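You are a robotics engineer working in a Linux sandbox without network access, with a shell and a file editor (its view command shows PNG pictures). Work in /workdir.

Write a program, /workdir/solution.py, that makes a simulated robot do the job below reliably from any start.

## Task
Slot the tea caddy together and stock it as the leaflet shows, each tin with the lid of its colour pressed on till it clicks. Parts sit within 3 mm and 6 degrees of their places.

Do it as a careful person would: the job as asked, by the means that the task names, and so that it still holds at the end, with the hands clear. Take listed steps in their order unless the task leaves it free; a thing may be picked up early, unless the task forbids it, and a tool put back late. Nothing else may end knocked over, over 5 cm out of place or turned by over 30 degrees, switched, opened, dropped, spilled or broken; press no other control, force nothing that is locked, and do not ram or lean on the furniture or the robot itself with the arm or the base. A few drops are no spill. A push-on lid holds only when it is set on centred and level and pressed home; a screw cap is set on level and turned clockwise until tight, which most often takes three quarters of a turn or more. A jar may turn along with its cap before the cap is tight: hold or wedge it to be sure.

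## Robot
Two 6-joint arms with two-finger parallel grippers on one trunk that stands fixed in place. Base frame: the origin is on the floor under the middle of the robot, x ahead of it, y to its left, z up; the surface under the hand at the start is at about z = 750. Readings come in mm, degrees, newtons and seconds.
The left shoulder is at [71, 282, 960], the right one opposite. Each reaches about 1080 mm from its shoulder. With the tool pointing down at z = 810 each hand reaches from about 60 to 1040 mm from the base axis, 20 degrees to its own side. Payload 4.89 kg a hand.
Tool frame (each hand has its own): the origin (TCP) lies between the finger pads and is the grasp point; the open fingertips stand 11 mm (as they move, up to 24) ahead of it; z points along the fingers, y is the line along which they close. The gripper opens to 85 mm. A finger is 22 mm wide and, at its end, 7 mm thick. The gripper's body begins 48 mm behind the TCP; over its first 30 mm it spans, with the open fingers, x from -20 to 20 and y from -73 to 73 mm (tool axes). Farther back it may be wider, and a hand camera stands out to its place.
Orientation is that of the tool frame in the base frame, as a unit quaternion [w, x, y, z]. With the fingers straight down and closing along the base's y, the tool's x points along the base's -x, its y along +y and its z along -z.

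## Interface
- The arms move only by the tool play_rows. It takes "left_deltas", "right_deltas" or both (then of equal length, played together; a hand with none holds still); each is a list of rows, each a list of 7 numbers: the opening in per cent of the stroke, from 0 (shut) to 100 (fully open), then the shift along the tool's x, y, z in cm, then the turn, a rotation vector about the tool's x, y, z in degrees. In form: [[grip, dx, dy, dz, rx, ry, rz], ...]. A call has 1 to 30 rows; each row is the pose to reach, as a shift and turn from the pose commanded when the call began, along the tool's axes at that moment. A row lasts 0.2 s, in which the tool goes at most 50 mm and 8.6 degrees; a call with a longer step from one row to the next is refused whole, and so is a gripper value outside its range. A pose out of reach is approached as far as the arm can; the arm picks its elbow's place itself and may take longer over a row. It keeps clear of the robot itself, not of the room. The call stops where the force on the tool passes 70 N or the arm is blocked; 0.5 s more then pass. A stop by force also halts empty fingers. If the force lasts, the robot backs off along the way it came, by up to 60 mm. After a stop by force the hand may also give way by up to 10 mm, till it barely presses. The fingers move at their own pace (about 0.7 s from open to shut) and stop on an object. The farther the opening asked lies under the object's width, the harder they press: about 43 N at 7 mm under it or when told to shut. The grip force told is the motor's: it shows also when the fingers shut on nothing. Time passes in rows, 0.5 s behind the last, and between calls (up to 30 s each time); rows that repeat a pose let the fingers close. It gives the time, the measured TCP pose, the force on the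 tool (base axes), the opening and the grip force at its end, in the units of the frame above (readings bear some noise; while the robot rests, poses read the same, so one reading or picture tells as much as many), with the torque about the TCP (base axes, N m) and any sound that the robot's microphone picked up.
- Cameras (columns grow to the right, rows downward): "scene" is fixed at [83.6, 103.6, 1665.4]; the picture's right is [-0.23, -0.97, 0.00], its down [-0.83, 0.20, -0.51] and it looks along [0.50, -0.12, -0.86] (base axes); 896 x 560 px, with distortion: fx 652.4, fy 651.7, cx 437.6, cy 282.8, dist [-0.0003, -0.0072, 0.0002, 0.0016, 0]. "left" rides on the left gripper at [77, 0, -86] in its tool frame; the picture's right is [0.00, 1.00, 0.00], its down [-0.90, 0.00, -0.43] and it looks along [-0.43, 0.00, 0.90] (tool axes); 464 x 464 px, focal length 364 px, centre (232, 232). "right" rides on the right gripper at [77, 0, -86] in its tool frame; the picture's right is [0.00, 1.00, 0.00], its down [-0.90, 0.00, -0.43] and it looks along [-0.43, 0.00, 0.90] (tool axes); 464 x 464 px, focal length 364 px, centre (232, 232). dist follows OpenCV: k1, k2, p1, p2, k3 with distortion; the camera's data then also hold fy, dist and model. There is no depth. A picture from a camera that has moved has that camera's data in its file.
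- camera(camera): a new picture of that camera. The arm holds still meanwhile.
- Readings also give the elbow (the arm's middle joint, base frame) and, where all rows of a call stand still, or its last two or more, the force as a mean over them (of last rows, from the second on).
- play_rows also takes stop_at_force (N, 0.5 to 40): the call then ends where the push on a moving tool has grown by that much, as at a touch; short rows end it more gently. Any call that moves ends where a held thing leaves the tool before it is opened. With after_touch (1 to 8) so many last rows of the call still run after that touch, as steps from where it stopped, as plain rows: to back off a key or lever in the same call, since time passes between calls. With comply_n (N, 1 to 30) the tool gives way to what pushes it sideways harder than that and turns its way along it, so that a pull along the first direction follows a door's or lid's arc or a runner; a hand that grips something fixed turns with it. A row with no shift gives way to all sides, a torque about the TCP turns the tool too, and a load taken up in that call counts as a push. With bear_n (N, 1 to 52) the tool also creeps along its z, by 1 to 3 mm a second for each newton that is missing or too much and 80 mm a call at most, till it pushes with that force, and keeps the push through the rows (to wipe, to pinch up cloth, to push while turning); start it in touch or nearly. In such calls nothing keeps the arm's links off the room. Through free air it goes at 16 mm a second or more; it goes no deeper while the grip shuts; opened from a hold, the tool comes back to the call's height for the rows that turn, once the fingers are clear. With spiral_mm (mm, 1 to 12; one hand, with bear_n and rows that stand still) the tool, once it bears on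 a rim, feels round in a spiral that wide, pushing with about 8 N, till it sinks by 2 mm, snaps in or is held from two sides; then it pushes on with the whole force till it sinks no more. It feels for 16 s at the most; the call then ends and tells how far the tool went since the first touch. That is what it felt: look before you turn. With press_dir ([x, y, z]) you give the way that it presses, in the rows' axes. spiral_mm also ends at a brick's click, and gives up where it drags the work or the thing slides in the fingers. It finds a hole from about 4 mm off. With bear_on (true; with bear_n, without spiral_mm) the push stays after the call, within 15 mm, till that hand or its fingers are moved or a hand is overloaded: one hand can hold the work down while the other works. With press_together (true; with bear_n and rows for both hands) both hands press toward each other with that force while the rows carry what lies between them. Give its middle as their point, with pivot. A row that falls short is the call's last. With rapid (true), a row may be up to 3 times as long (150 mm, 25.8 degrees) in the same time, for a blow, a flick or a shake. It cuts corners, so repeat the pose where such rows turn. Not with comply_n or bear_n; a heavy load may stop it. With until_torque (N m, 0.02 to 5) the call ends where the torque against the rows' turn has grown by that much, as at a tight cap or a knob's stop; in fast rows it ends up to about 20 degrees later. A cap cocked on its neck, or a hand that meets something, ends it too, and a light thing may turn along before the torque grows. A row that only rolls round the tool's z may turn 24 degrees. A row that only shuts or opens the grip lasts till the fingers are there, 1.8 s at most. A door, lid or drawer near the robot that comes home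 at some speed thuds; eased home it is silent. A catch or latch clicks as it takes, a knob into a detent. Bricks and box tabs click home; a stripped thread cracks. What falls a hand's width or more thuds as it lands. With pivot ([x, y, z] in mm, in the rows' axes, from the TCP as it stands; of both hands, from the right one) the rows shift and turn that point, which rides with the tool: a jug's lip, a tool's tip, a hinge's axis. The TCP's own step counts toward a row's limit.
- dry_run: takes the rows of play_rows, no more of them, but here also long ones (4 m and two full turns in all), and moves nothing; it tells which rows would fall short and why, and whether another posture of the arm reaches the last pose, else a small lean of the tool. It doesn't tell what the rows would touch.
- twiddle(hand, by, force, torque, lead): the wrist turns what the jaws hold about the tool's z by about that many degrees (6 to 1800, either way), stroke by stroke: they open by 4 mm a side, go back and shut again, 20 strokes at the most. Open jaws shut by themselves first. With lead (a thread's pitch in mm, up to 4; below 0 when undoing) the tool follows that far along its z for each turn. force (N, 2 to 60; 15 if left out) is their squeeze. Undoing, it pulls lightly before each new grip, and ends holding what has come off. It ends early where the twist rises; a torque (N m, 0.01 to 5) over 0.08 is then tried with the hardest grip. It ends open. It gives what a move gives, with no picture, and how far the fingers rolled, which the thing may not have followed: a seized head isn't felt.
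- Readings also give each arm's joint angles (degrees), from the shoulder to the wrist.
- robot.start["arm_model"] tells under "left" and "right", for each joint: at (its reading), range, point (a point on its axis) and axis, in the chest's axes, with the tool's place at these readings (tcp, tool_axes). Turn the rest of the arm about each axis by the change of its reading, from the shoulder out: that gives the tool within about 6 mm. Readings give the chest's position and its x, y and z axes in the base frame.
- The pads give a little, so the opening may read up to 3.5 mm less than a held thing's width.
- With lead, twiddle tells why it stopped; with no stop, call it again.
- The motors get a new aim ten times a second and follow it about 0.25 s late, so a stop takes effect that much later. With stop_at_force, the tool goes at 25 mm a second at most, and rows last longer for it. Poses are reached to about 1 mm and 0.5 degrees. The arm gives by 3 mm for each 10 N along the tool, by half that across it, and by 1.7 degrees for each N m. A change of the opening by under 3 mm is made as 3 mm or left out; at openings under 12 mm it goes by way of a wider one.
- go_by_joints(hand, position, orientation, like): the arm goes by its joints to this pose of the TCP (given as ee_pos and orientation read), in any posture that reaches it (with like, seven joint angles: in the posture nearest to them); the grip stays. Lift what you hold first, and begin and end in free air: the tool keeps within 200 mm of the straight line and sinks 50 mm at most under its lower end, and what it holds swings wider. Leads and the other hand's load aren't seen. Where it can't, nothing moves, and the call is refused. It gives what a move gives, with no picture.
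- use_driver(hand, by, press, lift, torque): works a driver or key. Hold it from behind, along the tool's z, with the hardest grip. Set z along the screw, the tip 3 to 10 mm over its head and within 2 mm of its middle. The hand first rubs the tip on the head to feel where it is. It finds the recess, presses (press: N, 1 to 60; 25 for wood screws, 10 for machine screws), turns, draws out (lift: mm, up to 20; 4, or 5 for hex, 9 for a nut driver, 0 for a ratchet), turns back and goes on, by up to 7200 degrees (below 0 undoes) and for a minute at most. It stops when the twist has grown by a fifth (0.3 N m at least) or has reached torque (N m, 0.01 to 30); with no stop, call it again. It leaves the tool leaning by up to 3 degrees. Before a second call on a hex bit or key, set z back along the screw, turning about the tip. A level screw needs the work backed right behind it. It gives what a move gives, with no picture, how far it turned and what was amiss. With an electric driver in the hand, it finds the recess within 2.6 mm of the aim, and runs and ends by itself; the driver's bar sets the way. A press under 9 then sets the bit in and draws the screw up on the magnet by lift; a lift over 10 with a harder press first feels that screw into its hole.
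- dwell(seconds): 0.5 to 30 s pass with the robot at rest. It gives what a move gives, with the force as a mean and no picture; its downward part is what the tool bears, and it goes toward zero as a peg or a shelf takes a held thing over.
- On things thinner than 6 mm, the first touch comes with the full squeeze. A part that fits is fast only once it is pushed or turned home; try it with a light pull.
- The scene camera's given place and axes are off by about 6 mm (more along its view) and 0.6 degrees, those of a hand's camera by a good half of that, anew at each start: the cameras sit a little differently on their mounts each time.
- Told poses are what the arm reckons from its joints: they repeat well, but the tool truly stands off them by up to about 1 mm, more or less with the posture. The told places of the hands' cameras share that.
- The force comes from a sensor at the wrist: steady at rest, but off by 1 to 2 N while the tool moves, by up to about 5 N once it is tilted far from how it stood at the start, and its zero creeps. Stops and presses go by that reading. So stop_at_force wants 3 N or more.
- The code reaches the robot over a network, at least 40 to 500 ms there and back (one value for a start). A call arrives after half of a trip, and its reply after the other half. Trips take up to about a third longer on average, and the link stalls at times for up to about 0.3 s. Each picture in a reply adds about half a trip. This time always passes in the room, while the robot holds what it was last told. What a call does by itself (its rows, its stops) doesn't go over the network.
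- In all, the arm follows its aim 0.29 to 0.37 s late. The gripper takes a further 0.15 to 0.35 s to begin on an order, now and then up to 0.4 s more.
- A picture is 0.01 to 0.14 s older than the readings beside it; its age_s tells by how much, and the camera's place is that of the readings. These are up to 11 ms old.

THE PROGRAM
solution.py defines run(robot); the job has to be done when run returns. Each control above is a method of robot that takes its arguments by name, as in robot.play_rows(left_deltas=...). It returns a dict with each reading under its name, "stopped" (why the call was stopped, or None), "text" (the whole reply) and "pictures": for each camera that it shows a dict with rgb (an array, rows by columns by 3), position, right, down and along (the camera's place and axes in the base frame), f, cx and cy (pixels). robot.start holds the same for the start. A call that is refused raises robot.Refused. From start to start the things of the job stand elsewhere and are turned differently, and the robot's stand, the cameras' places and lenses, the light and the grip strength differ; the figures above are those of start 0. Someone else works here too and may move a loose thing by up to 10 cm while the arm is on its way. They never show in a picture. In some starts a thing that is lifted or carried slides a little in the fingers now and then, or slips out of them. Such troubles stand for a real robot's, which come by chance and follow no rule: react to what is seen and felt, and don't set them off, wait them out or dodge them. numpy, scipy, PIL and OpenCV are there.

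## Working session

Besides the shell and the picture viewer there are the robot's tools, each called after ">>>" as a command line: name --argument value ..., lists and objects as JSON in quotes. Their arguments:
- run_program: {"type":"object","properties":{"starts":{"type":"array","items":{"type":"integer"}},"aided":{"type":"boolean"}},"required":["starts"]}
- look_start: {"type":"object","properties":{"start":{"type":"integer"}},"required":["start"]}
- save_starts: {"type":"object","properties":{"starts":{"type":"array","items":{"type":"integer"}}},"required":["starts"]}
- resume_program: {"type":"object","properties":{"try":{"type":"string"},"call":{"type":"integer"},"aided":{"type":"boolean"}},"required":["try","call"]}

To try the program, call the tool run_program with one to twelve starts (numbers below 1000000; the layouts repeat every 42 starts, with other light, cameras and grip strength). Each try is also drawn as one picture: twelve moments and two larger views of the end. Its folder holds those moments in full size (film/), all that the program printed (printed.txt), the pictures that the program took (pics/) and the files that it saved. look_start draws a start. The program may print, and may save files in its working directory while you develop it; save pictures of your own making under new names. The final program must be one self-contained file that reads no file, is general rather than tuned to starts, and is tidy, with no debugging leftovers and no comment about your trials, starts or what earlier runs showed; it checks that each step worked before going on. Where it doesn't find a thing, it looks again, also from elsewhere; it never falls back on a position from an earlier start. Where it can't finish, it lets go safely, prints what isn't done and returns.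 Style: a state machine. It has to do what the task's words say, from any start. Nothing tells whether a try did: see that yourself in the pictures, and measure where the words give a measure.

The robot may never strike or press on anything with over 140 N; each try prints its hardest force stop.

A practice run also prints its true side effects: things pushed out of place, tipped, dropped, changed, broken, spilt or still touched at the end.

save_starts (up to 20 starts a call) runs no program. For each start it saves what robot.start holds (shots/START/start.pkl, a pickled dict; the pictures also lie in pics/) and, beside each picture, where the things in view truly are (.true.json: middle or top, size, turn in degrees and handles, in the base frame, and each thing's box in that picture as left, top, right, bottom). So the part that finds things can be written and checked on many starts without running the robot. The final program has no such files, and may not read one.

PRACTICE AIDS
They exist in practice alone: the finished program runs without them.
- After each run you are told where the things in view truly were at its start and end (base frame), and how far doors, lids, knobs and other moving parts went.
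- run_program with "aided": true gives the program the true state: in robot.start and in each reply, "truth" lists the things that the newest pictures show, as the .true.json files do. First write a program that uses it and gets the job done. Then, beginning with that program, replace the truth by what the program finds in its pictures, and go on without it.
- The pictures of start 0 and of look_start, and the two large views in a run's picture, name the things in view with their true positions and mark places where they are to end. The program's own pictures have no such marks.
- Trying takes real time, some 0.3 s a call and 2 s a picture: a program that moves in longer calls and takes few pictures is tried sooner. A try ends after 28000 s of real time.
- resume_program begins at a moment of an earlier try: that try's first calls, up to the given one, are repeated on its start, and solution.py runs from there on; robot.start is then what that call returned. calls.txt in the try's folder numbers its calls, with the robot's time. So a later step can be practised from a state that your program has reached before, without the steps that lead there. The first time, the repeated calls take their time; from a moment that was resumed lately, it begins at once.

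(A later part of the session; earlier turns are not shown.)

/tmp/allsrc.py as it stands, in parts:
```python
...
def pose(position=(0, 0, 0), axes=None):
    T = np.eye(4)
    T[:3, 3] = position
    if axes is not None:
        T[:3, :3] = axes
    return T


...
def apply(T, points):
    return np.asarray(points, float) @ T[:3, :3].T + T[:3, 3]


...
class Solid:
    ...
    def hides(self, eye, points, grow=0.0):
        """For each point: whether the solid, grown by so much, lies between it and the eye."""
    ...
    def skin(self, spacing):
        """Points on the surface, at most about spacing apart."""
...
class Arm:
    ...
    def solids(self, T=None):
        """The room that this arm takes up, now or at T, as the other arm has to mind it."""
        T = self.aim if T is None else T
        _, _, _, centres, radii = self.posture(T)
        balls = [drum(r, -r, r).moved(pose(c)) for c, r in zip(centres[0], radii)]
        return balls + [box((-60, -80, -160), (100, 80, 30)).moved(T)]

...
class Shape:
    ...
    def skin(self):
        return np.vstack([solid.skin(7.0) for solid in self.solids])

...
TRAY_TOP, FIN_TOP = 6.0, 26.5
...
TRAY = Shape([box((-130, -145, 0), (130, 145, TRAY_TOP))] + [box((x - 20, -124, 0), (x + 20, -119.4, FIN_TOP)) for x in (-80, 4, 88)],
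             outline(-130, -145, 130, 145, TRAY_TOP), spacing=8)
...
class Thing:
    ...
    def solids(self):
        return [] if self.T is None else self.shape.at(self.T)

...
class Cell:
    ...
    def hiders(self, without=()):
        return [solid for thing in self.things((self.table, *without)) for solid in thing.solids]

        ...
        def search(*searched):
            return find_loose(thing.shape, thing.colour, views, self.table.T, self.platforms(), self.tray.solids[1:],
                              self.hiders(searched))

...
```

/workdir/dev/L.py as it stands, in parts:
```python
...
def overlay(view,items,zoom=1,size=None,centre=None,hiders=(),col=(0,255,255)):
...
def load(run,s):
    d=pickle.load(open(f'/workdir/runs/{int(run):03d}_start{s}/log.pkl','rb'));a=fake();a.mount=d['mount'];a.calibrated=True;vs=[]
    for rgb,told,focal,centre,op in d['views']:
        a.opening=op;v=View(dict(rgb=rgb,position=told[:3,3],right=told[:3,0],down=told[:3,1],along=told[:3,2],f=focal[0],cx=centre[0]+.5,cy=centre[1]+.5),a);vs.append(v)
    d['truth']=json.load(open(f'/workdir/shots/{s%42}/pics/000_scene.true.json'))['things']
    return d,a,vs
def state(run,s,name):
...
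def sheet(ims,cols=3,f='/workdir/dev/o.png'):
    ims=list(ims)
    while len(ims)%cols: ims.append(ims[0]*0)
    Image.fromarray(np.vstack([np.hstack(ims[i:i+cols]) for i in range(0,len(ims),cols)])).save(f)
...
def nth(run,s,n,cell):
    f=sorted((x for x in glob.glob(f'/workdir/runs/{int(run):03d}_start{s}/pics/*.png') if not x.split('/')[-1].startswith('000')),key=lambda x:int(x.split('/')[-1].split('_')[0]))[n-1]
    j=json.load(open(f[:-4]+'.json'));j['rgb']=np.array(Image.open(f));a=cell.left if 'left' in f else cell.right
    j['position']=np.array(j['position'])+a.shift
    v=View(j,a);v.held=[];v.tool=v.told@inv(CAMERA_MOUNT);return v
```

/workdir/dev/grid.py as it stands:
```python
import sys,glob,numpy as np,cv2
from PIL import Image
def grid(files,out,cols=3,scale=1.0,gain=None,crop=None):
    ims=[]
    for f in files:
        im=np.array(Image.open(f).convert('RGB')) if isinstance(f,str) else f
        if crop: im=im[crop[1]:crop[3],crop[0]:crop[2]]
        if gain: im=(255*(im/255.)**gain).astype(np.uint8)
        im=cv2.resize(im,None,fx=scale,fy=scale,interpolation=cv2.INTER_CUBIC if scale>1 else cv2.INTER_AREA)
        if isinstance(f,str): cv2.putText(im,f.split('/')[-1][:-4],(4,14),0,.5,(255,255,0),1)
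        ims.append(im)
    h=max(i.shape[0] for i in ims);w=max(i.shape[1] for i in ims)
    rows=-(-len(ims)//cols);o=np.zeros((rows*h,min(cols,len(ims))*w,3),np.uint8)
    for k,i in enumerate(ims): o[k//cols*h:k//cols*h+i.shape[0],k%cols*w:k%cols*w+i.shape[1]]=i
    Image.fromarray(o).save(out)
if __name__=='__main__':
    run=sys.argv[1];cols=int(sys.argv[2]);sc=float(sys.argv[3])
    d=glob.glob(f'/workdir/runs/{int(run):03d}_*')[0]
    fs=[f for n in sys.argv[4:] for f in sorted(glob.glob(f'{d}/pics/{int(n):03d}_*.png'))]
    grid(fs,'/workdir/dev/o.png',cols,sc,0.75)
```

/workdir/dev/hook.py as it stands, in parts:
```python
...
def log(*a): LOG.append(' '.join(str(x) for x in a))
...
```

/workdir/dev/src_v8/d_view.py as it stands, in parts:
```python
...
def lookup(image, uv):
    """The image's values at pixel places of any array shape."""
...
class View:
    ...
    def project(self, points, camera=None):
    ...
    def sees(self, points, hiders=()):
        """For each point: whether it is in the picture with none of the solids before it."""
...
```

```bash
cd /workdir/dev && ls ../runs/036_start151/pics | grep png | sed -n 18,32p | tr '\n' ' '; cat > t1.py <<'E'
from L import *
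j=state(36,151,'057_sight');c=j.cell;a=c.right
ims=[]
for n in (18,22):
    view=nth(36,151,n,c); print(view.arm.hand)
    x, y = np.meshgrid(np.arange(-122, 123, 5.0), np.arange(-112, 138, 5.0))
    points = apply(c.tray.T, np.stack([x, y, TRAY_TOP + 0 * x], -1).reshape(-1, 3))
    uv = view.project(points[view.sees(points, c.hiders([c.tray]))])
    h=lookup(view.hsv, uv)
    print(len(uv),np.percentile(h[:,1],[5,25,50,75]),np.percentile(h[:,2],[5,50,95]),np.median(lookup(view.rgb.astype(np.float32),uv),0), np.median(lookup(view.warmth,uv)))
    ims.append(overlay(view,[(TRAY,c.tray.T)]))
sheet(ims,2)
E
python t1.py; cat ../src/d_view.py | head -110
```

```text
043_left.png 045_left.png 048_left.png 052_right.png 056_left.png 059_left.png 061_left.png 065_right.png 069_left.png 071_left.png 074_left.png 076_left.png 079_left.png 085_left.png 097_left.png right
1765 [0.4  0.41 0.41 0.42] [0.31 0.45 0.52] [ 71.    93.57 103.83] -0.12044885
right
1764 [0.4  0.41 0.41 0.42] [0.3  0.44 0.5 ] [ 68.88  90.77 100.88] -0.120837465

# ---------------------------------------------------------------- pictures

HUES = {"red": (2, 8, 0.45), "yellow": (48, 7, 0.6), "green": (136, 25, 0.35), "blue": (219, 10, 0.5),
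        "brown": (23, 8, 0.38), "wood": (35, 9, 0.33), "board": (27, 10, 0.33)}


def ramp(value, zero, one):
    return np.clip((value - zero) / (one - zero), 0, 1)


def lookup(image, uv):
    """The image's values at pixel places of any array shape."""
    cloud = uv.reshape(-1, 2).astype(np.float32)
    rows = -(-len(cloud) // 1024)
    cloud = np.resize(cloud, (max(rows, 1), 1024, 2))
    found = cv2.remap(image, cloud, None, cv2.INTER_LINEAR, borderMode=cv2.BORDER_CONSTANT, borderValue=0)
    return found.reshape(-1, *image.shape[2:])[:uv[..., 0].size].reshape(uv.shape[:-1] + image.shape[2:])


class View:
    """A picture with its camera; that of a hand follows the calibration of that hand's mount."""

    def __init__(self, picture, arm=None):
        self.rgb = np.asarray(picture["rgb"])[..., :3]
        axes = np.stack([picture["right"], picture["down"], picture["along"]], 1)
        self.told = pose(picture["position"], Rotation.from_matrix(axes).as_matrix())
        self.focal = np.array([picture["f"], picture.get("fy", picture["f"])])
        self.centre = np.array([picture["cx"], picture["cy"]]) - 0.5
        self.dist = picture.get("dist")
        self.arm = arm
        self.tool, self.opening = (self.told @ inv(CAMERA_MOUNT), arm.opening) if arm else (None, None)
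        self.held = arm.load.shape.at(self.tool @ arm.load.in_hand) if arm and arm.load else []

    @property
    def camera(self):
        return nudged(self.told, self.arm.mount) if self.arm else self.told

    @property
    def eye(self):
        return self.camera[:3, 3]

    def project(self, points, camera=None):
        q = apply(inv(self.camera if camera is None else camera), points)
        depth = np.maximum(q[..., 2], 1.0)
        x, y = np.clip(q[..., 0] / depth, -3, 3), np.clip(q[..., 1] / depth, -3, 3)
        if self.dist is not None:
            k1, k2, p1, p2, k3 = self.dist
            r2 = np.minimum(x * x + y * y, 1.5)
            gain = 1 + r2 * (k1 + r2 * (k2 + r2 * k3))
            x, y = x * gain + 2 * p1 * x * y + p2 * (r2 + 2 * x * x), y * gain + p1 * (r2 + 2 * y * y) + 2 * p2 * x * y
        return np.stack([x, y], -1) * self.focal + self.centre

    def cover(self, solids, grow=0):
        """The pixels that the solids take up, grown by so many pixels."""
        mask = np.zeros(self.rgb.shape[:2], np.uint8)
        back = inv(self.camera)
        for solid in solids:
            corners = solid.corners()
            if (apply(back, corners)[:, 2] < 5).any():
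                corners = solid.skin(solid.half.max() / 8)
                corners = corners[apply(back, corners)[:, 2] > 5]
            if len(corners) > 2:
                cv2.fillConvexPoly(mask, cv2.convexHull(self.project(corners).round().astype(np.int32)), 1)
        return cv2.dilate(mask, np.ones((2 * grow + 1, 2 * grow + 1), np.uint8)) > 0

    def clear(self):
        """1 where a pixel shows the room, 0 at the border and behind the hand's own fingers."""
        mask = np.zeros(self.rgb.shape[:2], np.float32)
        mask[3:-3, 3:-3] = 1
        if self.arm:
            fingers = [s.moved(self.tool) for s in finger_solids(self.opening) + PALM_SOLIDS[:2]]
            mask[self.cover(fingers, 3 if self.arm.calibrated else 14)] = 0
        return mask

    def sees(self, points, hiders=()):
        """For each point: whether it is in the picture with none of the solids before it."""
        seen, hiders = lookup(self.clear, self.project(points)) > 0.99, [*hiders, *self.held]
        if seen.any() and hiders:
            points = points + 2 * unit(self.eye - points)
            middle = points[seen].mean(0)
            sight = self.eye + np.linspace(0, 1, 40)[:, None] * (middle - self.eye)
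            reach = np.linalg.norm(points[seen] - middle, axis=1).max() + 12
            for solid in hiders:
                if solid.distance(sight).min() < reach:
                    seen &= ~solid.hides(self.eye, points, 0.7)
        return seen

    @property
    def warmth(self):
        """For each pixel: how far its red exceeds its blue, as a share of its brightness."""
        red, green, blue = cv2.split(cv2.GaussianBlur(self.rgb.astype(np.float32), (0, 0), 1.3))
        return (red - blue) / (red + green + blue + 6)

    @property
    @functools.lru_cache(maxsize=8)
    def smooth(self):
        return cv2.GaussianBlur(self.rgb.astype(np.float32), (0, 0), 0.7)

    @functools.lru_cache(maxsize=18)
    def gradients(self, blur):
        """Per pixel the sums over the colours of gx*gx, gx*gy and gy*gy, in units of the picture's grain."""
        image = cv2.GaussianBlur(self.rgb.astype(np.float32), (0, 0), blur) * np.float32(blur / 8.8)
        gx, gy = cv2.Sobel(image, -1, 1, 0), cv2.Sobel(image, -1, 0, 1)
        tensor = cv2.merge([cv2.transform(product, np.ones((1, 3))) for product in (gx * gx, gx * gy, gy * gy)])
        return tensor / np.float32(max(np.percentile(tensor[::3, ::3, 0] + tensor[::3, ::3, 2], 40), 0.3))

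    def edginess(self, uv, normal, blur=1.1):
        """From 0 to 1: how clearly an edge with this normal passes through each pixel place."""
```

View /workdir/dev/o.png

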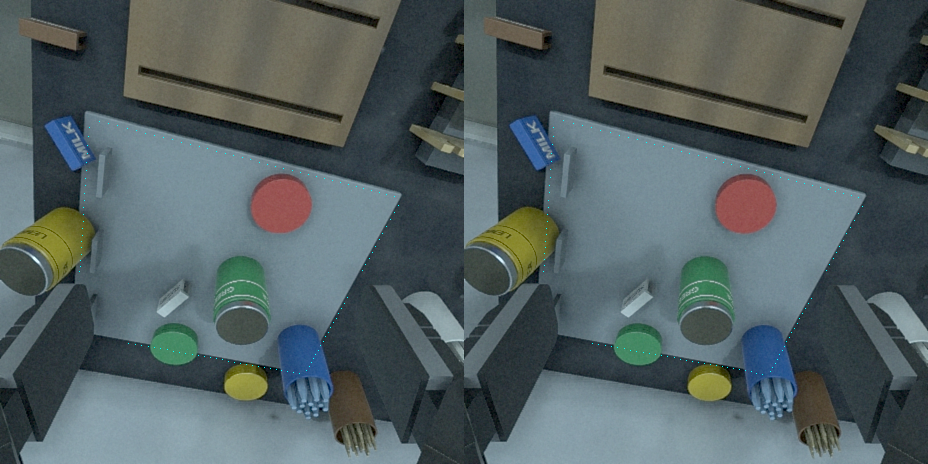

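```bash
cd /workdir && sed -n 110,290p src/d_view.py; grep -n "grey\|warmth\|\.hsv" src/*.py
```

```text
        """From 0 to 1: how clearly an edge with this normal passes through each pixel place."""
        xx, xy, yy = np.moveaxis(lookup(self.gradients(blur), uv), -1, 0)
        across = xx * normal[..., 0] ** 2 + 2 * xy * normal[..., 0] * normal[..., 1] + yy * normal[..., 1] ** 2
        strength = np.maximum(np.sqrt(np.maximum(across, 0)) - np.sqrt(np.maximum(xx + yy - across, 0)) - 0.7, 0)
        return strength / (strength + 4.0)

    @property
    @functools.lru_cache(maxsize=20)
    def hsv(self):
        """Hue, saturation and value, with the camera's colour cast taken out."""
        image = cv2.GaussianBlur(self.rgb.astype(np.float32), (0, 0), 0.9) + 2
        pixels = image[::4, ::4].reshape(-1, 3)
        tint = pixels / pixels.mean(1, keepdims=True)
        grey = tint[(np.ptp(tint, axis=1) < 0.3) & (pixels.mean(1) > 20)]
        cast = np.median(grey, 0) / (0.975, 0.995, 1.03) if len(grey) > 300 else np.ones(3)
        return cv2.cvtColor((image / np.clip(cast, 0.92, 1.08) / 255).astype(np.float32), cv2.COLOR_RGB2HSV)

    @functools.lru_cache(maxsize=20)
    def likeness(self, colour):
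        """From 0 to 1 for each pixel: how much it is of that colour. White is warmer than the grey of the tray."""
        hue, saturation, value = cv2.split(self.hsv)
        if colour == "white":
            level = float(np.percentile(value[self.clear > 0], 25))
            warm = np.maximum(ramp(self.warmth - self.arm.grey, 0.007, 0.018), ramp(value, 0.95, 0.99))
            return warm * ramp(saturation, 0.24, 0.14) * ramp(value, min(1.5 * level, 0.24), min(3.6 * level, 0.6))
        middle, spread, strength = HUES[colour]
        return (ramp(np.abs(wrap(hue - middle)), 1.6 * spread, spread) * ramp(saturation, 0.55 * strength, strength)
                * ramp(value * saturation, 0.02, 0.04))

    def snap(self, uv, normal, reach):
        """The offset along the normal to the best edge within reach, and whether there is one."""
        steps = np.arange(-reach - 0.75, reach + 0.76, 0.25)
        along = np.stack([normal[:, 1], -normal[:, 0]], -1)
        line = uv[:, None] + normal[:, None] * steps[:, None]
        profile = sum(lookup(self.smooth, line + k * along[:, None]) for k in (-1.2, 0, 1.2)) / 3
        slope = np.linalg.norm(profile[:, 4:] - profile[:, :-4], axis=2)
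        places = steps[3:-3]
        before, peak, after = slope[:, :-2], slope[:, 1:-1], slope[:, 2:]
        merit = np.where((peak >= before) & (peak >= after), peak / (1 + (places / reach) ** 2), 0)
        rows, best = np.arange(len(uv)), merit.argmax(1)
        before, peak, after = before[rows, best], peak[rows, best], after[rows, best]
        offset = places[best] + 0.125 * np.clip((after - before) / (2 * peak - before - after + 1e-6), -1, 1)
        weight = self.edginess(uv + normal * offset[:, None], normal) * (merit[rows, best] > 0)
        return offset, weight


# ---------------------------------------------------------------- fitting shapes to pictures

class Shape:
    """The solids of a thing and the edges that it shows: straight lines, rims (radius, z) and round sides."""

    def __init__(self, solids, lines=(), rims=(), sides=(), spacing=4.0, detail=None):
        self.solids, self.lines, self.sides, self.spacing = solids, lines, sides, spacing
        self.detail = solids if detail is None else detail
        points, ways = [], []
        for a, b in lines:
            a, way = np.array(a, float), np.subtract(b, a)
            count = max(3, int(np.linalg.norm(way) / spacing))
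            points.append(a + way * (np.arange(count)[:, None] + 1) / (count + 1))
            ways.append(np.tile(unit(way), (count, 1)))
        for radius, z in rims:
            angles = np.linspace(0, 2 * np.pi, int(2 * np.pi * radius / spacing), endpoint=False)
            ring = np.stack([np.cos(angles), np.sin(angles), 0 * angles], -1)
            points.append(radius * ring + z * Z)
            ways.append(np.cross(Z, ring))
        self.points, self.ways = np.vstack(points), np.vstack(ways)

    def skin(self):
        return np.vstack([solid.skin(7.0) for solid in self.solids])

    def at(self, T):
        return [solid.moved(T) for solid in self.solids]

    def edges(self, T, view, hiders=()):
        """Points and directions, in the shape's frame, of the edges that this view can show."""
        eye = apply(inv(T), view.eye)
        points, ways = [self.points], [self.ways]
        for (radius, low, high), sign in itertools.product(self.sides, (1, -1)):
            if np.hypot(*eye[:2]) > radius + 5:
                angle = np.arctan2(eye[1], eye[0]) + sign * np.arccos(radius / np.hypot(*eye[:2]))
                heights = np.linspace(low, high, max(2, int((high - low) / self.spacing)) + 2)[1:-1, None]
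                points.append(radius * np.array([np.cos(angle), np.sin(angle), 0]) + heights * Z)
                ways.append(np.tile(Z, (len(heights), 1)))
        points, ways = np.vstack(points), np.vstack(ways)
        placed = apply(T, points)
        seen = np.linalg.norm(view.project(placed + ways @ T[:3, :3].T) - view.project(placed), axis=1) > 0.15
        for solid in self.detail:
            seen &= ~solid.hides(eye, points, -0.25)
        seen[seen] = view.sees(placed[seen], hiders)
        return points[seen], ways[seen]


def project_edges(view, poses, points, ways):
    """Pixel places and normals of edge points, for one pose or a stack of them."""
    axes = np.swapaxes(poses[..., :3, :3], -1, -2)
    placed = points @ axes + poses[..., None, :3, 3]
    uv = view.project(placed)
    along = unit(view.project(placed + ways @ axes) - uv)
    return uv, np.stack([-along[..., 1], along[..., 0]], -1)


def edge_scores(shape, poses, views, hiders=(), tolerance=0.0, most=160):
    """For each of some nearby poses, from 0 to 1: how well edges within the tolerance bear the shape out."""
    poses = np.asarray(poses)
    total, count = np.zeros(len(poses)), 0
    middle = poses[np.linalg.norm(poses[:, :3, 3] - poses[:, :3, 3].mean(0), axis=1).argmin()]
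    for view in views:
        points, ways = shape.edges(middle, view, hiders)
        every = len(points) // most + 1
        if len(points):
            pixels = tolerance * view.focal[0] / np.linalg.norm(apply(middle, points.mean(0)) - view.eye)
            blur = 1.1 if pixels < 2.5 else 2.0 if pixels < 5 else 3.5
            for i in range(0, len(poses), 2000):
                uv, normal = project_edges(view, poses[i:i + 2000], points[::every], ways[::every])
                total[i:i + 2000] += every * view.edginess(uv, normal, blur).sum(1)
            count += len(points)
    return total / max(count, 20)


def pose_grid(T, **spans):
    """Poses round T; each of x, y, z, rx, ry, rz that is given as (half range, step) is varied."""
    names = ("x", "y", "z", "rx", "ry", "rz")
    values = [np.arange(-round(spans[n][0] / spans[n][1]), round(spans[n][0] / spans[n][1]) + 1) * spans[n][1]
              if n in spans else [0.0] for n in names]
    steps = np.stack(np.meshgrid(*values), -1).reshape(-1, 6)
    grid = np.tile(np.eye(4), (len(steps), 1, 1))
    grid[:, :3, :3], grid[:, :3, 3] = turn(steps[:, 3:]), steps[:, :3]
    return T @ grid


def sweep(shape, T, views, hiders=(), about=None, **spans):
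    """The pose of a grid round T, along its own axes or those of about, at which the edges fit best."""
    about = T if about is None else about
    grid = pose_grid(about, **spans) @ inv(about) @ T
    tolerance = max(step for name, (_, step) in spans.items() if len(name) == 1)
    return grid[edge_scores(shape, grid, views, hiders, tolerance).argmax()]


def refine(shape, start, views, slack, hiders=(), reaches=(3.0, 2.0, 1.5), arm=None, about=None):
    """Fits the pose to the edges; slack is how far it may stray along and about its own axes or those of about.

    With arm, that hand's camera mount is fitted along. Returns the pose and the share of edge points borne out."""
    about = start if about is None else about
    slack = np.r_[np.maximum(slack, 1e-3), [4.0] * 3 + [0.5] * 3 if arm else []]
    step = np.r_[np.zeros(6), arm.mount if arm else []]
    support = 0.0
    for reach in reaches:
        T, matches, count = stepped(start, step, about), [], 0
        for view in views:
            points, ways = shape.edges(T, view, hiders)
            count += len(points)
            if len(points):
                uv, normal = project_edges(view, T, points, ways)
                offset, weight = view.snap(uv, normal, reach)
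                matches.append((view, points, uv + normal * offset[:, None], normal, weight))
        if count < 8:
            return T, 0.0

        def misses(step):
            T = stepped(start, step, about)
            return np.concatenate([((view.project(apply(T, points), nudged(view.told, step[6:]) if arm else None) - found)
                                    * normal).sum(1) for view, points, found, normal, _ in matches])

        weights = np.concatenate([match[4] for match in matches])
        miss = misses(step)
        slopes = np.stack([(misses(step + 0.01 * e) - miss) / 0.01 for e in np.eye(len(step))], 1)
        change = np.zeros(len(step))
        for k in range(6):
            w = weights / (1 + ((miss + slopes @ change) / (reach / min(1 + k, 3.5))) ** 2)
            change = -np.linalg.solve((slopes.T * w) @ slopes + np.diag(slack ** -2.0), (slopes.T * w) @ miss + step / slack ** 2)
        step = step + change
        support = ((np.abs(miss + slopes @ change) < 0.9) & (weights > 0.15)).sum() / max(count, 20)
        if arm:
            arm.mount = step[6:]
    return stepped(start, step, about), support

src/c_arm.py:35:        self.mount, self.grey = np.zeros(6), None
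src/d_view.py:91:    def warmth(self):
src/d_view.py:123:        grey = tint[(np.ptp(tint, axis=1) < 0.3) & (pixels.mean(1) > 20)]
src/d_view.py:124:        cast = np.median(grey, 0) / (0.975, 0.995, 1.03) if len(grey) > 300 else np.ones(3)
src/d_view.py:129:        """From 0 to 1 for each pixel: how much it is of that colour. White is warmer than the grey of the tray."""
src/d_view.py:130:        hue, saturation, value = cv2.split(self.hsv)
src/d_view.py:133:            warm = np.maximum(ramp(self.warmth - self.arm.grey, 0.007, 0.018), ramp(value, 0.95, 0.99))
src/f_find.py:14:    value = plan_view(view, np.log(view.hsv[..., 2]), pose(corner), (1100, 1600), step)
src/f_find.py:15:    stripes = np.clip(3 * (ndimage.grey_closing(value, 5) - value), 0, 1) * ndimage.minimum_filter(ndimage.grey_closing(board, 5), 5)
src/h_cell.py:158:        """Notes how warm the tray's grey looks to this hand's camera."""
src/h_cell.py:163:            samples += list(lookup(view.warmth, uv)[lookup(view.hsv, uv)[:, 1] < 0.2])
src/h_cell.py:166:        arm.grey = float(np.median(samples))
```

```bash
cd /workdir && grep -h "balance" runs/03[2-6]*/log.txt | awk '{print $2,$3}' | sort -k1,1 -k2,2g | awk '{a[$1]=a[$1]" "$2} END{for(k in a)print k,a[k]}'; grep -L "calibrate right" runs/03[2-6]*/log.txt
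```

```text
left  -0.097 -0.08 -0.075 -0.073 -0.071 -0.07 -0.066 -0.065 -0.059 -0.056 -0.055 -0.052 -0.051 -0.051 -0.05 -0.049 -0.049 -0.049 -0.048 -0.048 -0.048 -0.047 -0.043 -0.042 -0.041 -0.041 -0.041 -0.04 -0.04 -0.04 -0.04 -0.038 -0.038 -0.036 -0.033 -0.031 -0.029 -0.028 -0.023 -0.023 -0.022 -0.021 -0.014 -0.013 -0.012 -0.012 -0.012 -0.009 -0.007 -0.006 -0.004 0.003 0.004 0.005 0.008 0.01 0.014 0.015 0.018 0.02
right  -0.085 -0.079 -0.078 -0.077 -0.072 -0.072 -0.071 -0.069 -0.068 -0.064 -0.064 -0.058 -0.056 -0.055 -0.055 -0.049 -0.049 -0.047 -0.045 -0.045 -0.044 -0.041 -0.041 -0.041 -0.037 -0.035 -0.035 -0.034 -0.032 -0.032 -0.031 -0.03 -0.029 -0.028 -0.028 -0.027 -0.025 -0.024 -0.023 -0.023 -0.022 -0.021 -0.019 -0.018 -0.017 -0.016 -0.016 -0.015 -0.015 -0.013 -0.013 -0.013 -0.012 -0.011 -0.009 -0.002 0.0 0.013
runs/036_start146/log.txt
runs/036_start151/log.txt
```

```bash
cd /workdir/dev && sed -n 1,90p ../src/f_find.py && grep -n "likeness" ../src/*.py | cut -c1-170
```

```text
# ---------------------------------------------------------------- finding the fixtures

def plan_view(view, image, frame, size, step):
    """An image of this view, redrawn on the xy plane of frame, from its origin on."""
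    x, y = np.meshgrid(np.arange(0, size[0], step), np.arange(0, size[1], step))
    return lookup(image, view.project(apply(frame, np.stack([x, y, 0 * x], -1))))


def base_candidates(view, count=4):
    """Poses at which this view shows a patch of the base's colour, size and stripes."""
    step, corner = 4.0, np.array([0.0, -800.0, TABLE_Z + BASE_TOP])
    board = plan_view(view, view.likeness("board") * view.clear, pose(corner), (1100, 1600), step)
    value = plan_view(view, np.log(view.hsv[..., 2]), pose(corner), (1100, 1600), step)
    stripes = np.clip(3 * (ndimage.grey_closing(value, 5) - value), 0, 1) * ndimage.minimum_filter(ndimage.grey_closing(board, 5), 5)
    x, y = np.meshgrid(*[np.arange(-44, 45) * step] * 2)
    yaws, scores = np.arange(0, 180, 4.0), []
    for yaw in yaws:
        u, v, _ = np.moveaxis(np.abs(np.stack([x, y, 0 * x], -1) @ turn(Z * yaw)), -1, 0)
        inside, near = (u < 123) & (v < 90), (u < 145) & (v < 112)
        groove = (np.abs(u % PITCH - PITCH / 2) < 5) & (u < 110) & (v < 78)
        patch = inside / inside.sum() - 0.7 * (near & ~inside) / (near & ~inside).sum()
        lines = groove / groove.sum() - inside / inside.sum()
        scores.append(cv2.filter2D(board, -1, patch.astype(np.float32), borderType=cv2.BORDER_CONSTANT)
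                      + cv2.filter2D(stripes, -1, lines.astype(np.float32), borderType=cv2.BORDER_CONSTANT))
    scores, found = np.array(scores), []
    for _ in range(count):
        k, row, column = np.unravel_index(scores.argmax(), scores.shape)
        if scores[k, row, column] < 0.3:
            break
        found.append(flat(corner + (column * step, row * step, -BASE_TOP), yaws[k]))
        scores[:, max(row - 12, 0):row + 13, max(column - 12, 0):column + 13] = 0
    return found


def locate_base(view):
    """The base's pose as this view shows it, its back turned away from the robot; None if it is not there."""
    best, found = 0.45, None
    for T in base_candidates(view):
        T = sweep(GROOVED_BASE, T, [view], x=(12, 3), y=(15, 3), rz=(6, 1.5))
        T, support = refine(GROOVED_BASE, T, [view], ON_TABLE)
        support *= min(1.0, len(GROOVED_BASE.edges(T, view)[0]) / len(GROOVED_BASE.points) + 0.2)
        if support > best:
            best, found = support, T if T[:2, 1] @ T[:2, 3] > 0 else T @ flat((0, 0, 0), 180)
    return found


def locate_table(base, views):
    """The frame of the table's front left corner; None if the views do not bear it out."""
    grid = base @ pose_grid(np.eye(4), x=(48, 4), y=(48, 4), rz=(12, 1.5)) @ inv(BASE_ON_TABLE)
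    T = grid[edge_scores(TABLE, grid, views, BASE.at(base), 5.0).argmax()]
    T, support = refine(TABLE, T, views, (15, 15, 2, 0, 0, 2), BASE.at(base), (6, 4, 2))
    return flat((*T[:2, 3], TABLE_Z), heading(T[:3, 0])) if support > 0.25 else None


def locate_fixture(shape, T, views, hiders, span):
    """The pose of something that stands level within span of T, and the share of its edges borne out."""
    views = sorted(views, key=lambda view: -len(shape.edges(T, view, hiders)[0]))[:4]
    T = sweep(shape, T, views, hiders, x=(span, 5), y=(span, 5), rz=(12, 1.5))
    return refine(shape, T, views, ON_TABLE, hiders, (5, 3, 2, 1.5))


def read_leaflet(leaflet, views, hiders):
    """Finds the plan on the leaflet by its row of lids.

    Returns the leaflet's pose and, from left to right, the colours of the tins and of the pots; None where they are not clear."""
    shifts = np.arange(-60, 61, 2.0)

    def row(height, half_width, colours):
        """For each shift and each order of the colours: how much each of the three places shows its colour."""
        shift, column, x, y = np.meshgrid(shifts, (-1, 0, 1), np.linspace(-1, 1, 5), np.linspace(-5, 5, 5), indexing="ij")
        points = apply(leaflet @ SHEET, np.stack([PLAN_MIDDLE + shift + column * PLAN_PITCH + x * half_width, height + y, 0 * x], -1))
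        votes, counts = 0, 0.5
        for view in views:
            seen, uv = view.sees(points.reshape(-1, 3), hiders).reshape(x.shape), view.project(points)
            votes = votes + np.stack([(lookup(view.likeness(colour), uv) * seen).mean((2, 3)) for colour in colours], -1)
            counts = counts + seen.mean((2, 3))[..., None]
        return np.stack([(votes / counts)[:, range(3), order] for order in orders], 1)

    def best(shares, colours, least):
        ranking = np.argsort(-shares.sum(1))
        lead = shares[ranking[0]].sum() - shares[ranking[1]].sum()
        return [colours[i] for i in orders[ranking[0]]] if lead > 0.15 and shares[ranking[0]].min() > least else None

    orders = list(itertools.permutations(range(3)))
    tins, pots = row(PLAN_TINS, 8, TEA_COLOURS), row(PLAN_POTS, 8, POT_COLOURS)
    at = tins.prod(2).max(1).argmax()
    return leaflet @ pose(shifts[at] * X), best(tins[at], TEA_COLOURS, 0.3), best(pots[at], POT_COLOURS, 0.06)
../src/d_view.py:128:    def likeness(self, colour):
../src/f_find.py:13:    board = plan_view(view, view.likeness("board") * view.clear, pose(corner), (1100, 1600), step)
../src/f_find.py:76:            votes = votes + np.stack([(lookup(view.likeness(colour), uv) * seen).mean((2, 3)) for colour in colours], -1)
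../src/g_stock.py:45:        shares.extend(lookup(view.likeness(colour), uv))
../src/g_stock.py:54:        image = view.likeness(colour) * (view.cover(TABLE.at(table)) if colour == "white" else 1)
../src/g_stock.py:172:    colours = [np.dstack([view.likeness(colour), 1 + 0 * view.clear]) * (view.clear * ~view.cover(alike, 2))[..., None]
```

```bash
cd /workdir/dev && cat > t2.py <<'E'
from L import *
from multiprocessing import Pool
def old_cast(view):
    image = cv2.GaussianBlur(view.rgb.astype(np.float32), (0, 0), 0.9) + 2
    pixels = image[::4, ::4].reshape(-1, 3)
    tint = pixels / pixels.mean(1, keepdims=True)
    grey = tint[(np.ptp(tint, axis=1) < 0.3) & (pixels.mean(1) > 20)]
    cast = np.median(grey, 0) / (0.975, 0.995, 1.03) if len(grey) > 300 else np.ones(3)
    return np.clip(cast,.92,1.08)
def one(d):
    run,s=int(d.split('/')[-1][:3]),int(d.split('start')[1])
    fs=sorted(glob.glob(d+'/state_*_sight.pkl'))
    if not fs: return None
    j=state(run,s,fs[0]);c=j.cell
    n=int(fs[0].split('state_')[1][:3])
    out=dict(run=run,s=s,cams={})
    npics=int(re.search(r'sight .* pic (\d+)',open(d+'/log.txt').read()).group(1))
    views=[]
    for k in range(2,npics+1):
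        try: views.append(nth(run,s,k,c))
        except Exception as e: pass
    x, y = np.meshgrid(np.arange(-122, 123, 5.0), np.arange(-112, 138, 5.0))
    tp = apply(c.tray.T, np.stack([x, y, TRAY_TOP + 0 * x], -1).reshape(-1, 3))
    for a in c.arms:
        tray=[];parts=[];casts=[]
        for v in views:
            if v.arm is not a: continue
            v.opening=85
            im=cv2.GaussianBlur(v.rgb.astype(np.float32), (0, 0), 0.9) + 2
            uv=v.project(tp[v.sees(tp,c.hiders([c.tray]))])
            oc=old_cast(v);casts.append(oc)
            if len(uv)>100:
                px=lookup(im,uv);tray.append((np.median(px/px.mean(1,keepdims=True),0),np.median(px)))
            for t in c.parts+[c.base]:
                if t.T is None: continue
                sk=apply(t.T@pose(t.shape.solids[0].T[:3,3])@np.diag([.9,.9,.9,1])@pose(-t.shape.solids[0].T[:3,3]),t.shape.solids[0].skin(5))
                m=v.sees(sk,c.hiders([t]))
                real=apply(t.T,t.shape.solids[0].skin(5))
                m&=~t.solids[0].hides(v.eye,real,-.5)
                if m.sum()>15:
                    parts.append((t.colour or 'board',t.name,np.median(lookup(im,v.project(sk[m])),0),oc))
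        out['cams'][a.hand]=dict(tray=tray,parts=parts,casts=casts)
    return out
ds=sorted(glob.glob('/workdir/runs/03[2-6]_*'))
with Pool(6) as p: R=[r for r in p.map(one,ds) if r]
pickle.dump(R,open('/tmp/col.pkl','wb'))
for r in R[::4]+R[-1:]:
    for h,cam in r['cams'].items():
        if cam['tray']:
            t=np.array([x[0] for x in cam['tray']]);cs=np.array(cam['casts'])
            print(r['s'],h,len(t),t.mean(0),t.std(0).max().round(3),int(np.mean([x[1] for x in cam['tray']])),'old',cs.mean(0),cs.std(0).max().round(3))
E
nproc; time python t2.py
```

```text
2
84 left 11 [1.   1.06 0.94] 0.009 85 old [1.04 1.07 0.92] 0.011
84 right 4 [0.94 1.01 1.05] 0.007 76 old [0.98 1.01 1.  ] 0.017
88 left 10 [0.92 1.02 1.06] 0.002 85 old [0.96 1.02 1.02] 0.013
88 right 4 [0.92 1.02 1.06] 0.001 74 old [0.97 1.02 1.01] 0.013
92 left 11 [0.98 1.01 1.01] 0.003 77 old [1.04 1.01 0.96] 0.018
92 right 4 [0.95 1.01 1.04] 0.002 83 old [1.   1.01 1.  ] 0.021
100 left 13 [0.93 1.01 1.06] 0.006 103 old [0.98 1.01 1.01] 0.016
100 right 4 [0.91 1.01 1.08] 0.001 85 old [0.97 1.02 1.02] 0.034
104 left 12 [0.9 1.  1.1] 0.005 124 old [0.94 1.   1.05] 0.01
104 right 3 [0.91 1.   1.09] 0.003 68 old [0.95 1.   1.05] 0.004
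96 left 12 [1.03 1.01 0.96] 0.004 106 old [1.08 1.01 0.92] 0.005
96 right 4 [0.97 1.02 1.01] 0.003 78 old [1.02 1.02 0.97] 0.013
106 left 12 [0.95 1.01 1.05] 0.005 99 old [1.   1.01 0.99] 0.014
106 right 4 [0.88 1.02 1.1 ] 0.001 94 old [0.93 1.02 1.05] 0.021
110 left 12 [0.93 1.   1.07] 0.003 101 old [0.98 1.   1.02] 0.017
110 right 4 [0.95 1.   1.05] 0.001 90 old [1.01 1.   1.  ] 0.021
114 left 12 [0.92 1.01 1.07] 0.005 112 old [0.97 1.01 1.02] 0.012
114 right 4 [0.92 1.01 1.07] 0.003 103 old [0.97 1.01 1.02] 0.009
126 left 11 [1.   1.01 0.98] 0.006 115 old [1.05 1.01 0.94] 0.011
126 right 4 [1.   1.01 0.99] 0.005 89 old [1.05 1.01 0.94] 0.012
132 left 11 [0.98 1.   1.02] 0.004 85 old [1.04 1.   0.97] 0.021
132 right 4 [1.   0.99 1.01] 0.004 107 old [1.05 0.99 0.97] 0.011
136 left 13 [0.96 1.02 1.02] 0.003 127 old [1.   1.02 0.98] 0.011
136 right 4 [0.97 1.02 1.01] 0.001 84 old [1.02 1.02 0.97] 0.016
140 left 12 [0.91 1.01 1.08] 0.003 103 old [0.96 1.01 1.03] 0.015
140 right 4 [0.89 1.   1.11] 0.002 87 old [0.94 1.01 1.05] 0.031
144 left 11 [0.91 1.02 1.06] 0.005 110 old [0.96 1.03 1.02] 0.011
144 right 4 [0.89 1.01 1.1 ] 0.005 88 old [0.93 1.02 1.05] 0.021
148 left 13 [1.   1.01 0.99] 0.004 82 old [1.06 1.01 0.94] 0.014
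148 right 4 [0.98 1.01 1.01] 0.001 78 old [1.03 1.01 0.97] 0.014
151 left 20 [0.97 1.02 1.01] 0.002 101 old [1.02 1.03 0.96] 0.012
151 right 2 [0.8  1.04 1.16] 0.0 84 old [1.08 1.06 0.92] 0.0
real	0m51.791s
user	1m34.851s
sys	0m5.353s
```

```bash
cd /workdir/dev && cat > t3.py <<'E'
import pickle,numpy as np,cv2,collections
np.set_printoptions(suppress=True,precision=2,linewidth=170)
R=pickle.load(open('/tmp/col.pkl','rb'))
D=collections.defaultdict(list);rat=[];tints=[]
for r in R:
    for h,cam in r['cams'].items():
        if not cam['tray']: continue
        t=np.median([x[0] for x in cam['tray']],0);tints.append(t)
        rat.append(t/np.median(cam['casts'],0))
        new=t/(0.95,1.0,1.05)
        for col,name,px,oc in cam['parts']:
            hs=[cv2.cvtColor((px/c/255).astype(np.float32)[None,None],cv2.COLOR_RGB2HSV)[0,0] for c in (oc,new)]
            D[(col,name.split()[-1])].append(np.r_[hs[0],hs[1]])
print(np.median(rat,0),np.percentile(tints,[0,2,50,98,100],0))
for k in sorted(D):
    a=np.array(D[k]);
    if k[0]=='red': a[:,[0,3]]=(a[:,[0,3]]+180)%360-180
    q=[2,10,50,90,98]
    print(k,len(a),'hue old',np.percentile(a[:,0],q).round(0),'new',np.percentile(a[:,3],q).round(0),'sat old',np.percentile(a[:,1],[2,50,98]),'new',np.percentile(a[:,4],[2,50,98]))
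E
python t3.py
```

```text
[0.95 1.   1.04] [[0.8  0.98 0.95]
 [0.88 0.99 0.97]
 [0.94 1.01 1.05]
 [1.02 1.03 1.13]
 [1.03 1.06 1.16]]
('blue', 'clip') 463 hue old [209. 213. 219. 222. 225.] new [210. 213. 219. 222. 225.] sat old [0.41 0.56 0.69] new [0.42 0.57 0.69]
('blue', 'pot') 509 hue old [217. 218. 219. 221. 222.] new [217. 218. 220. 221. 222.] sat old [0.52 0.7  0.79] new [0.54 0.71 0.79]
('board', 'base') 1177 hue old [25. 26. 28. 29. 30.] new [26. 27. 28. 29. 29.] sat old [0.29 0.41 0.46] new [0.3  0.41 0.44]
('brown', 'clip') 508 hue old [17. 20. 23. 29. 33.] new [16. 19. 23. 29. 33.] sat old [0.23 0.38 0.53] new [0.21 0.38 0.52]
('brown', 'pot') 475 hue old [21. 23. 24. 26. 27.] new [20. 23. 25. 26. 27.] sat old [0.3  0.51 0.6 ] new [0.29 0.5  0.59]
('green', 'lid') 387 hue old [131. 132. 133. 135. 137.] new [133. 134. 135. 135. 136.] sat old [0.46 0.51 0.59] new [0.47 0.51 0.58]
('green', 'tin') 585 hue old [109. 117. 130. 136. 141.] new [112. 121. 132. 137. 139.] sat old [0.2  0.35 0.55] new [0.2  0.36 0.55]
('red', 'lid') 662 hue old [0. 2. 2. 3. 3.] new [1. 1. 2. 3. 3.] sat old [0.58 0.66 0.7 ] new [0.57 0.66 0.69]
('red', 'tin') 399 hue old [ 2.  3.  6.  9. 12.] new [ 1.  2.  5.  9. 11.] sat old [0.41 0.57 0.78] new [0.4  0.56 0.78]
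('white', 'clip') 479 hue old [ 24.  37.  66. 216. 306.] new [ 35.  62. 161. 206. 221.] sat old [0.   0.02 0.07] new [0.   0.01 0.05]
('white', 'pot') 385 hue old [ 31.  37.  55. 192. 220.] new [ 33.  54. 113. 195. 208.] sat old [0.   0.02 0.06] new [0.   0.01 0.04]
('wood', 'wall') 5254 hue old [31. 32. 35. 37. 38.] new [31. 32. 35. 37. 38.] sat old [0.32 0.44 0.59] new [0.34 0.44 0.58]
('yellow', 'lid') 446 hue old [44. 45. 46. 47. 48.] new [45. 46. 47. 47. 48.] sat old [0.66 0.74 0.78] new [0.66 0.73 0.77]
('yellow', 'tin') 604 hue old [42. 44. 46. 47. 48.] new [43. 44. 46. 47. 49.] sat old [0.42 0.71 0.86] new [0.4  0.71 0.85]
```

```bash
cd /workdir/dev && cat > t3.py <<'E'
import pickle,numpy as np,cv2,collections,glob
from PIL import Image
np.set_printoptions(suppress=True,precision=3,linewidth=170)
R=pickle.load(open('/tmp/col.pkl','rb'))
def ests(rgb):
    image = cv2.GaussianBlur(rgb.astype(np.float32), (0, 0), 0.9) + 2
    pixels = image[::4, ::4].reshape(-1, 3)
    tint = pixels / pixels.mean(1, keepdims=True)
    grey = tint[(np.ptp(tint, axis=1) < 0.3) & (pixels.mean(1) > 20)]
    old=np.clip(np.median(grey, 0) / (0.975, 0.995, 1.03),.92,1.08)
    al=np.median(tint,0)
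    lit=np.median(tint[pixels.mean(1) > 20],0)
    c=al
    for _ in range(3): c=np.median(tint[np.abs(tint-c).max(1)<0.12],0)
    return old,al,lit,c
E=[]
rng=np.random.default_rng(0)
for r in R:
    t=np.median([x[0] for x in r['cams']['left']['tray']],0)/(0.95,1,1.05)
    fs=sorted(glob.glob(f"/workdir/runs/{r['run']:03d}_start{r['s']}/pics/*_left.png"))[1:3]
    for f in fs:
        rgb=np.array(Image.open(f))[...,:3]
        row=[np.array(ests(rgb))/t]
        for g in ((0.82,1.04,1.12),(1.12,1.0,0.88)):
            row.append(np.array(ests(np.clip(rgb*(np.array(g)/t),0,255)))/g)
        E.append(row)
E=np.array(E)
for k,n in enumerate(('as is','blue','warm')):
    for i,m in enumerate(('old','all','lit','mode')):
        print(n,m,np.median(E[:,k,i],0),E[:,k,i].min(0),E[:,k,i].max(0))
E
python t3.py
```

```text
as is old [1.011 1.008 0.989] [0.993 1.    0.93 ] [1.064 1.024 1.019]
as is all [1.015 1.    0.971] [0.976 0.996 0.953] [1.03  1.006 1.029]
as is lit [1.016 1.    0.969] [0.977 0.996 0.951] [1.031 1.006 1.028]
as is mode [0.984 1.002 1.021] [0.967 0.995 0.988] [1.008 1.009 1.039]
blue old [1.122 1.035 0.912] [1.122 1.029 0.894] [1.131 1.038 0.919]
blue all [1.032 1.013 0.974] [0.986 0.999 0.959] [1.045 1.024 1.03 ]
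blue lit [1.032 1.014 0.973] [0.987 1.    0.957] [1.046 1.024 1.029]
blue mode [0.999 1.004 1.018] [0.977 0.996 0.987] [1.03  1.018 1.037]
warm old [0.964 1.003 1.045] [0.964 0.999 1.045] [0.964 1.012 1.045]
warm all [1.01  1.002 0.973] [0.972 0.995 0.953] [1.022 1.011 1.038]
warm lit [1.012 1.002 0.97 ] [0.973 0.996 0.953] [1.022 1.011 1.037]
warm mode [0.978 1.004 1.029] [0.961 0.997 0.993] [1.006 1.014 1.049]
```

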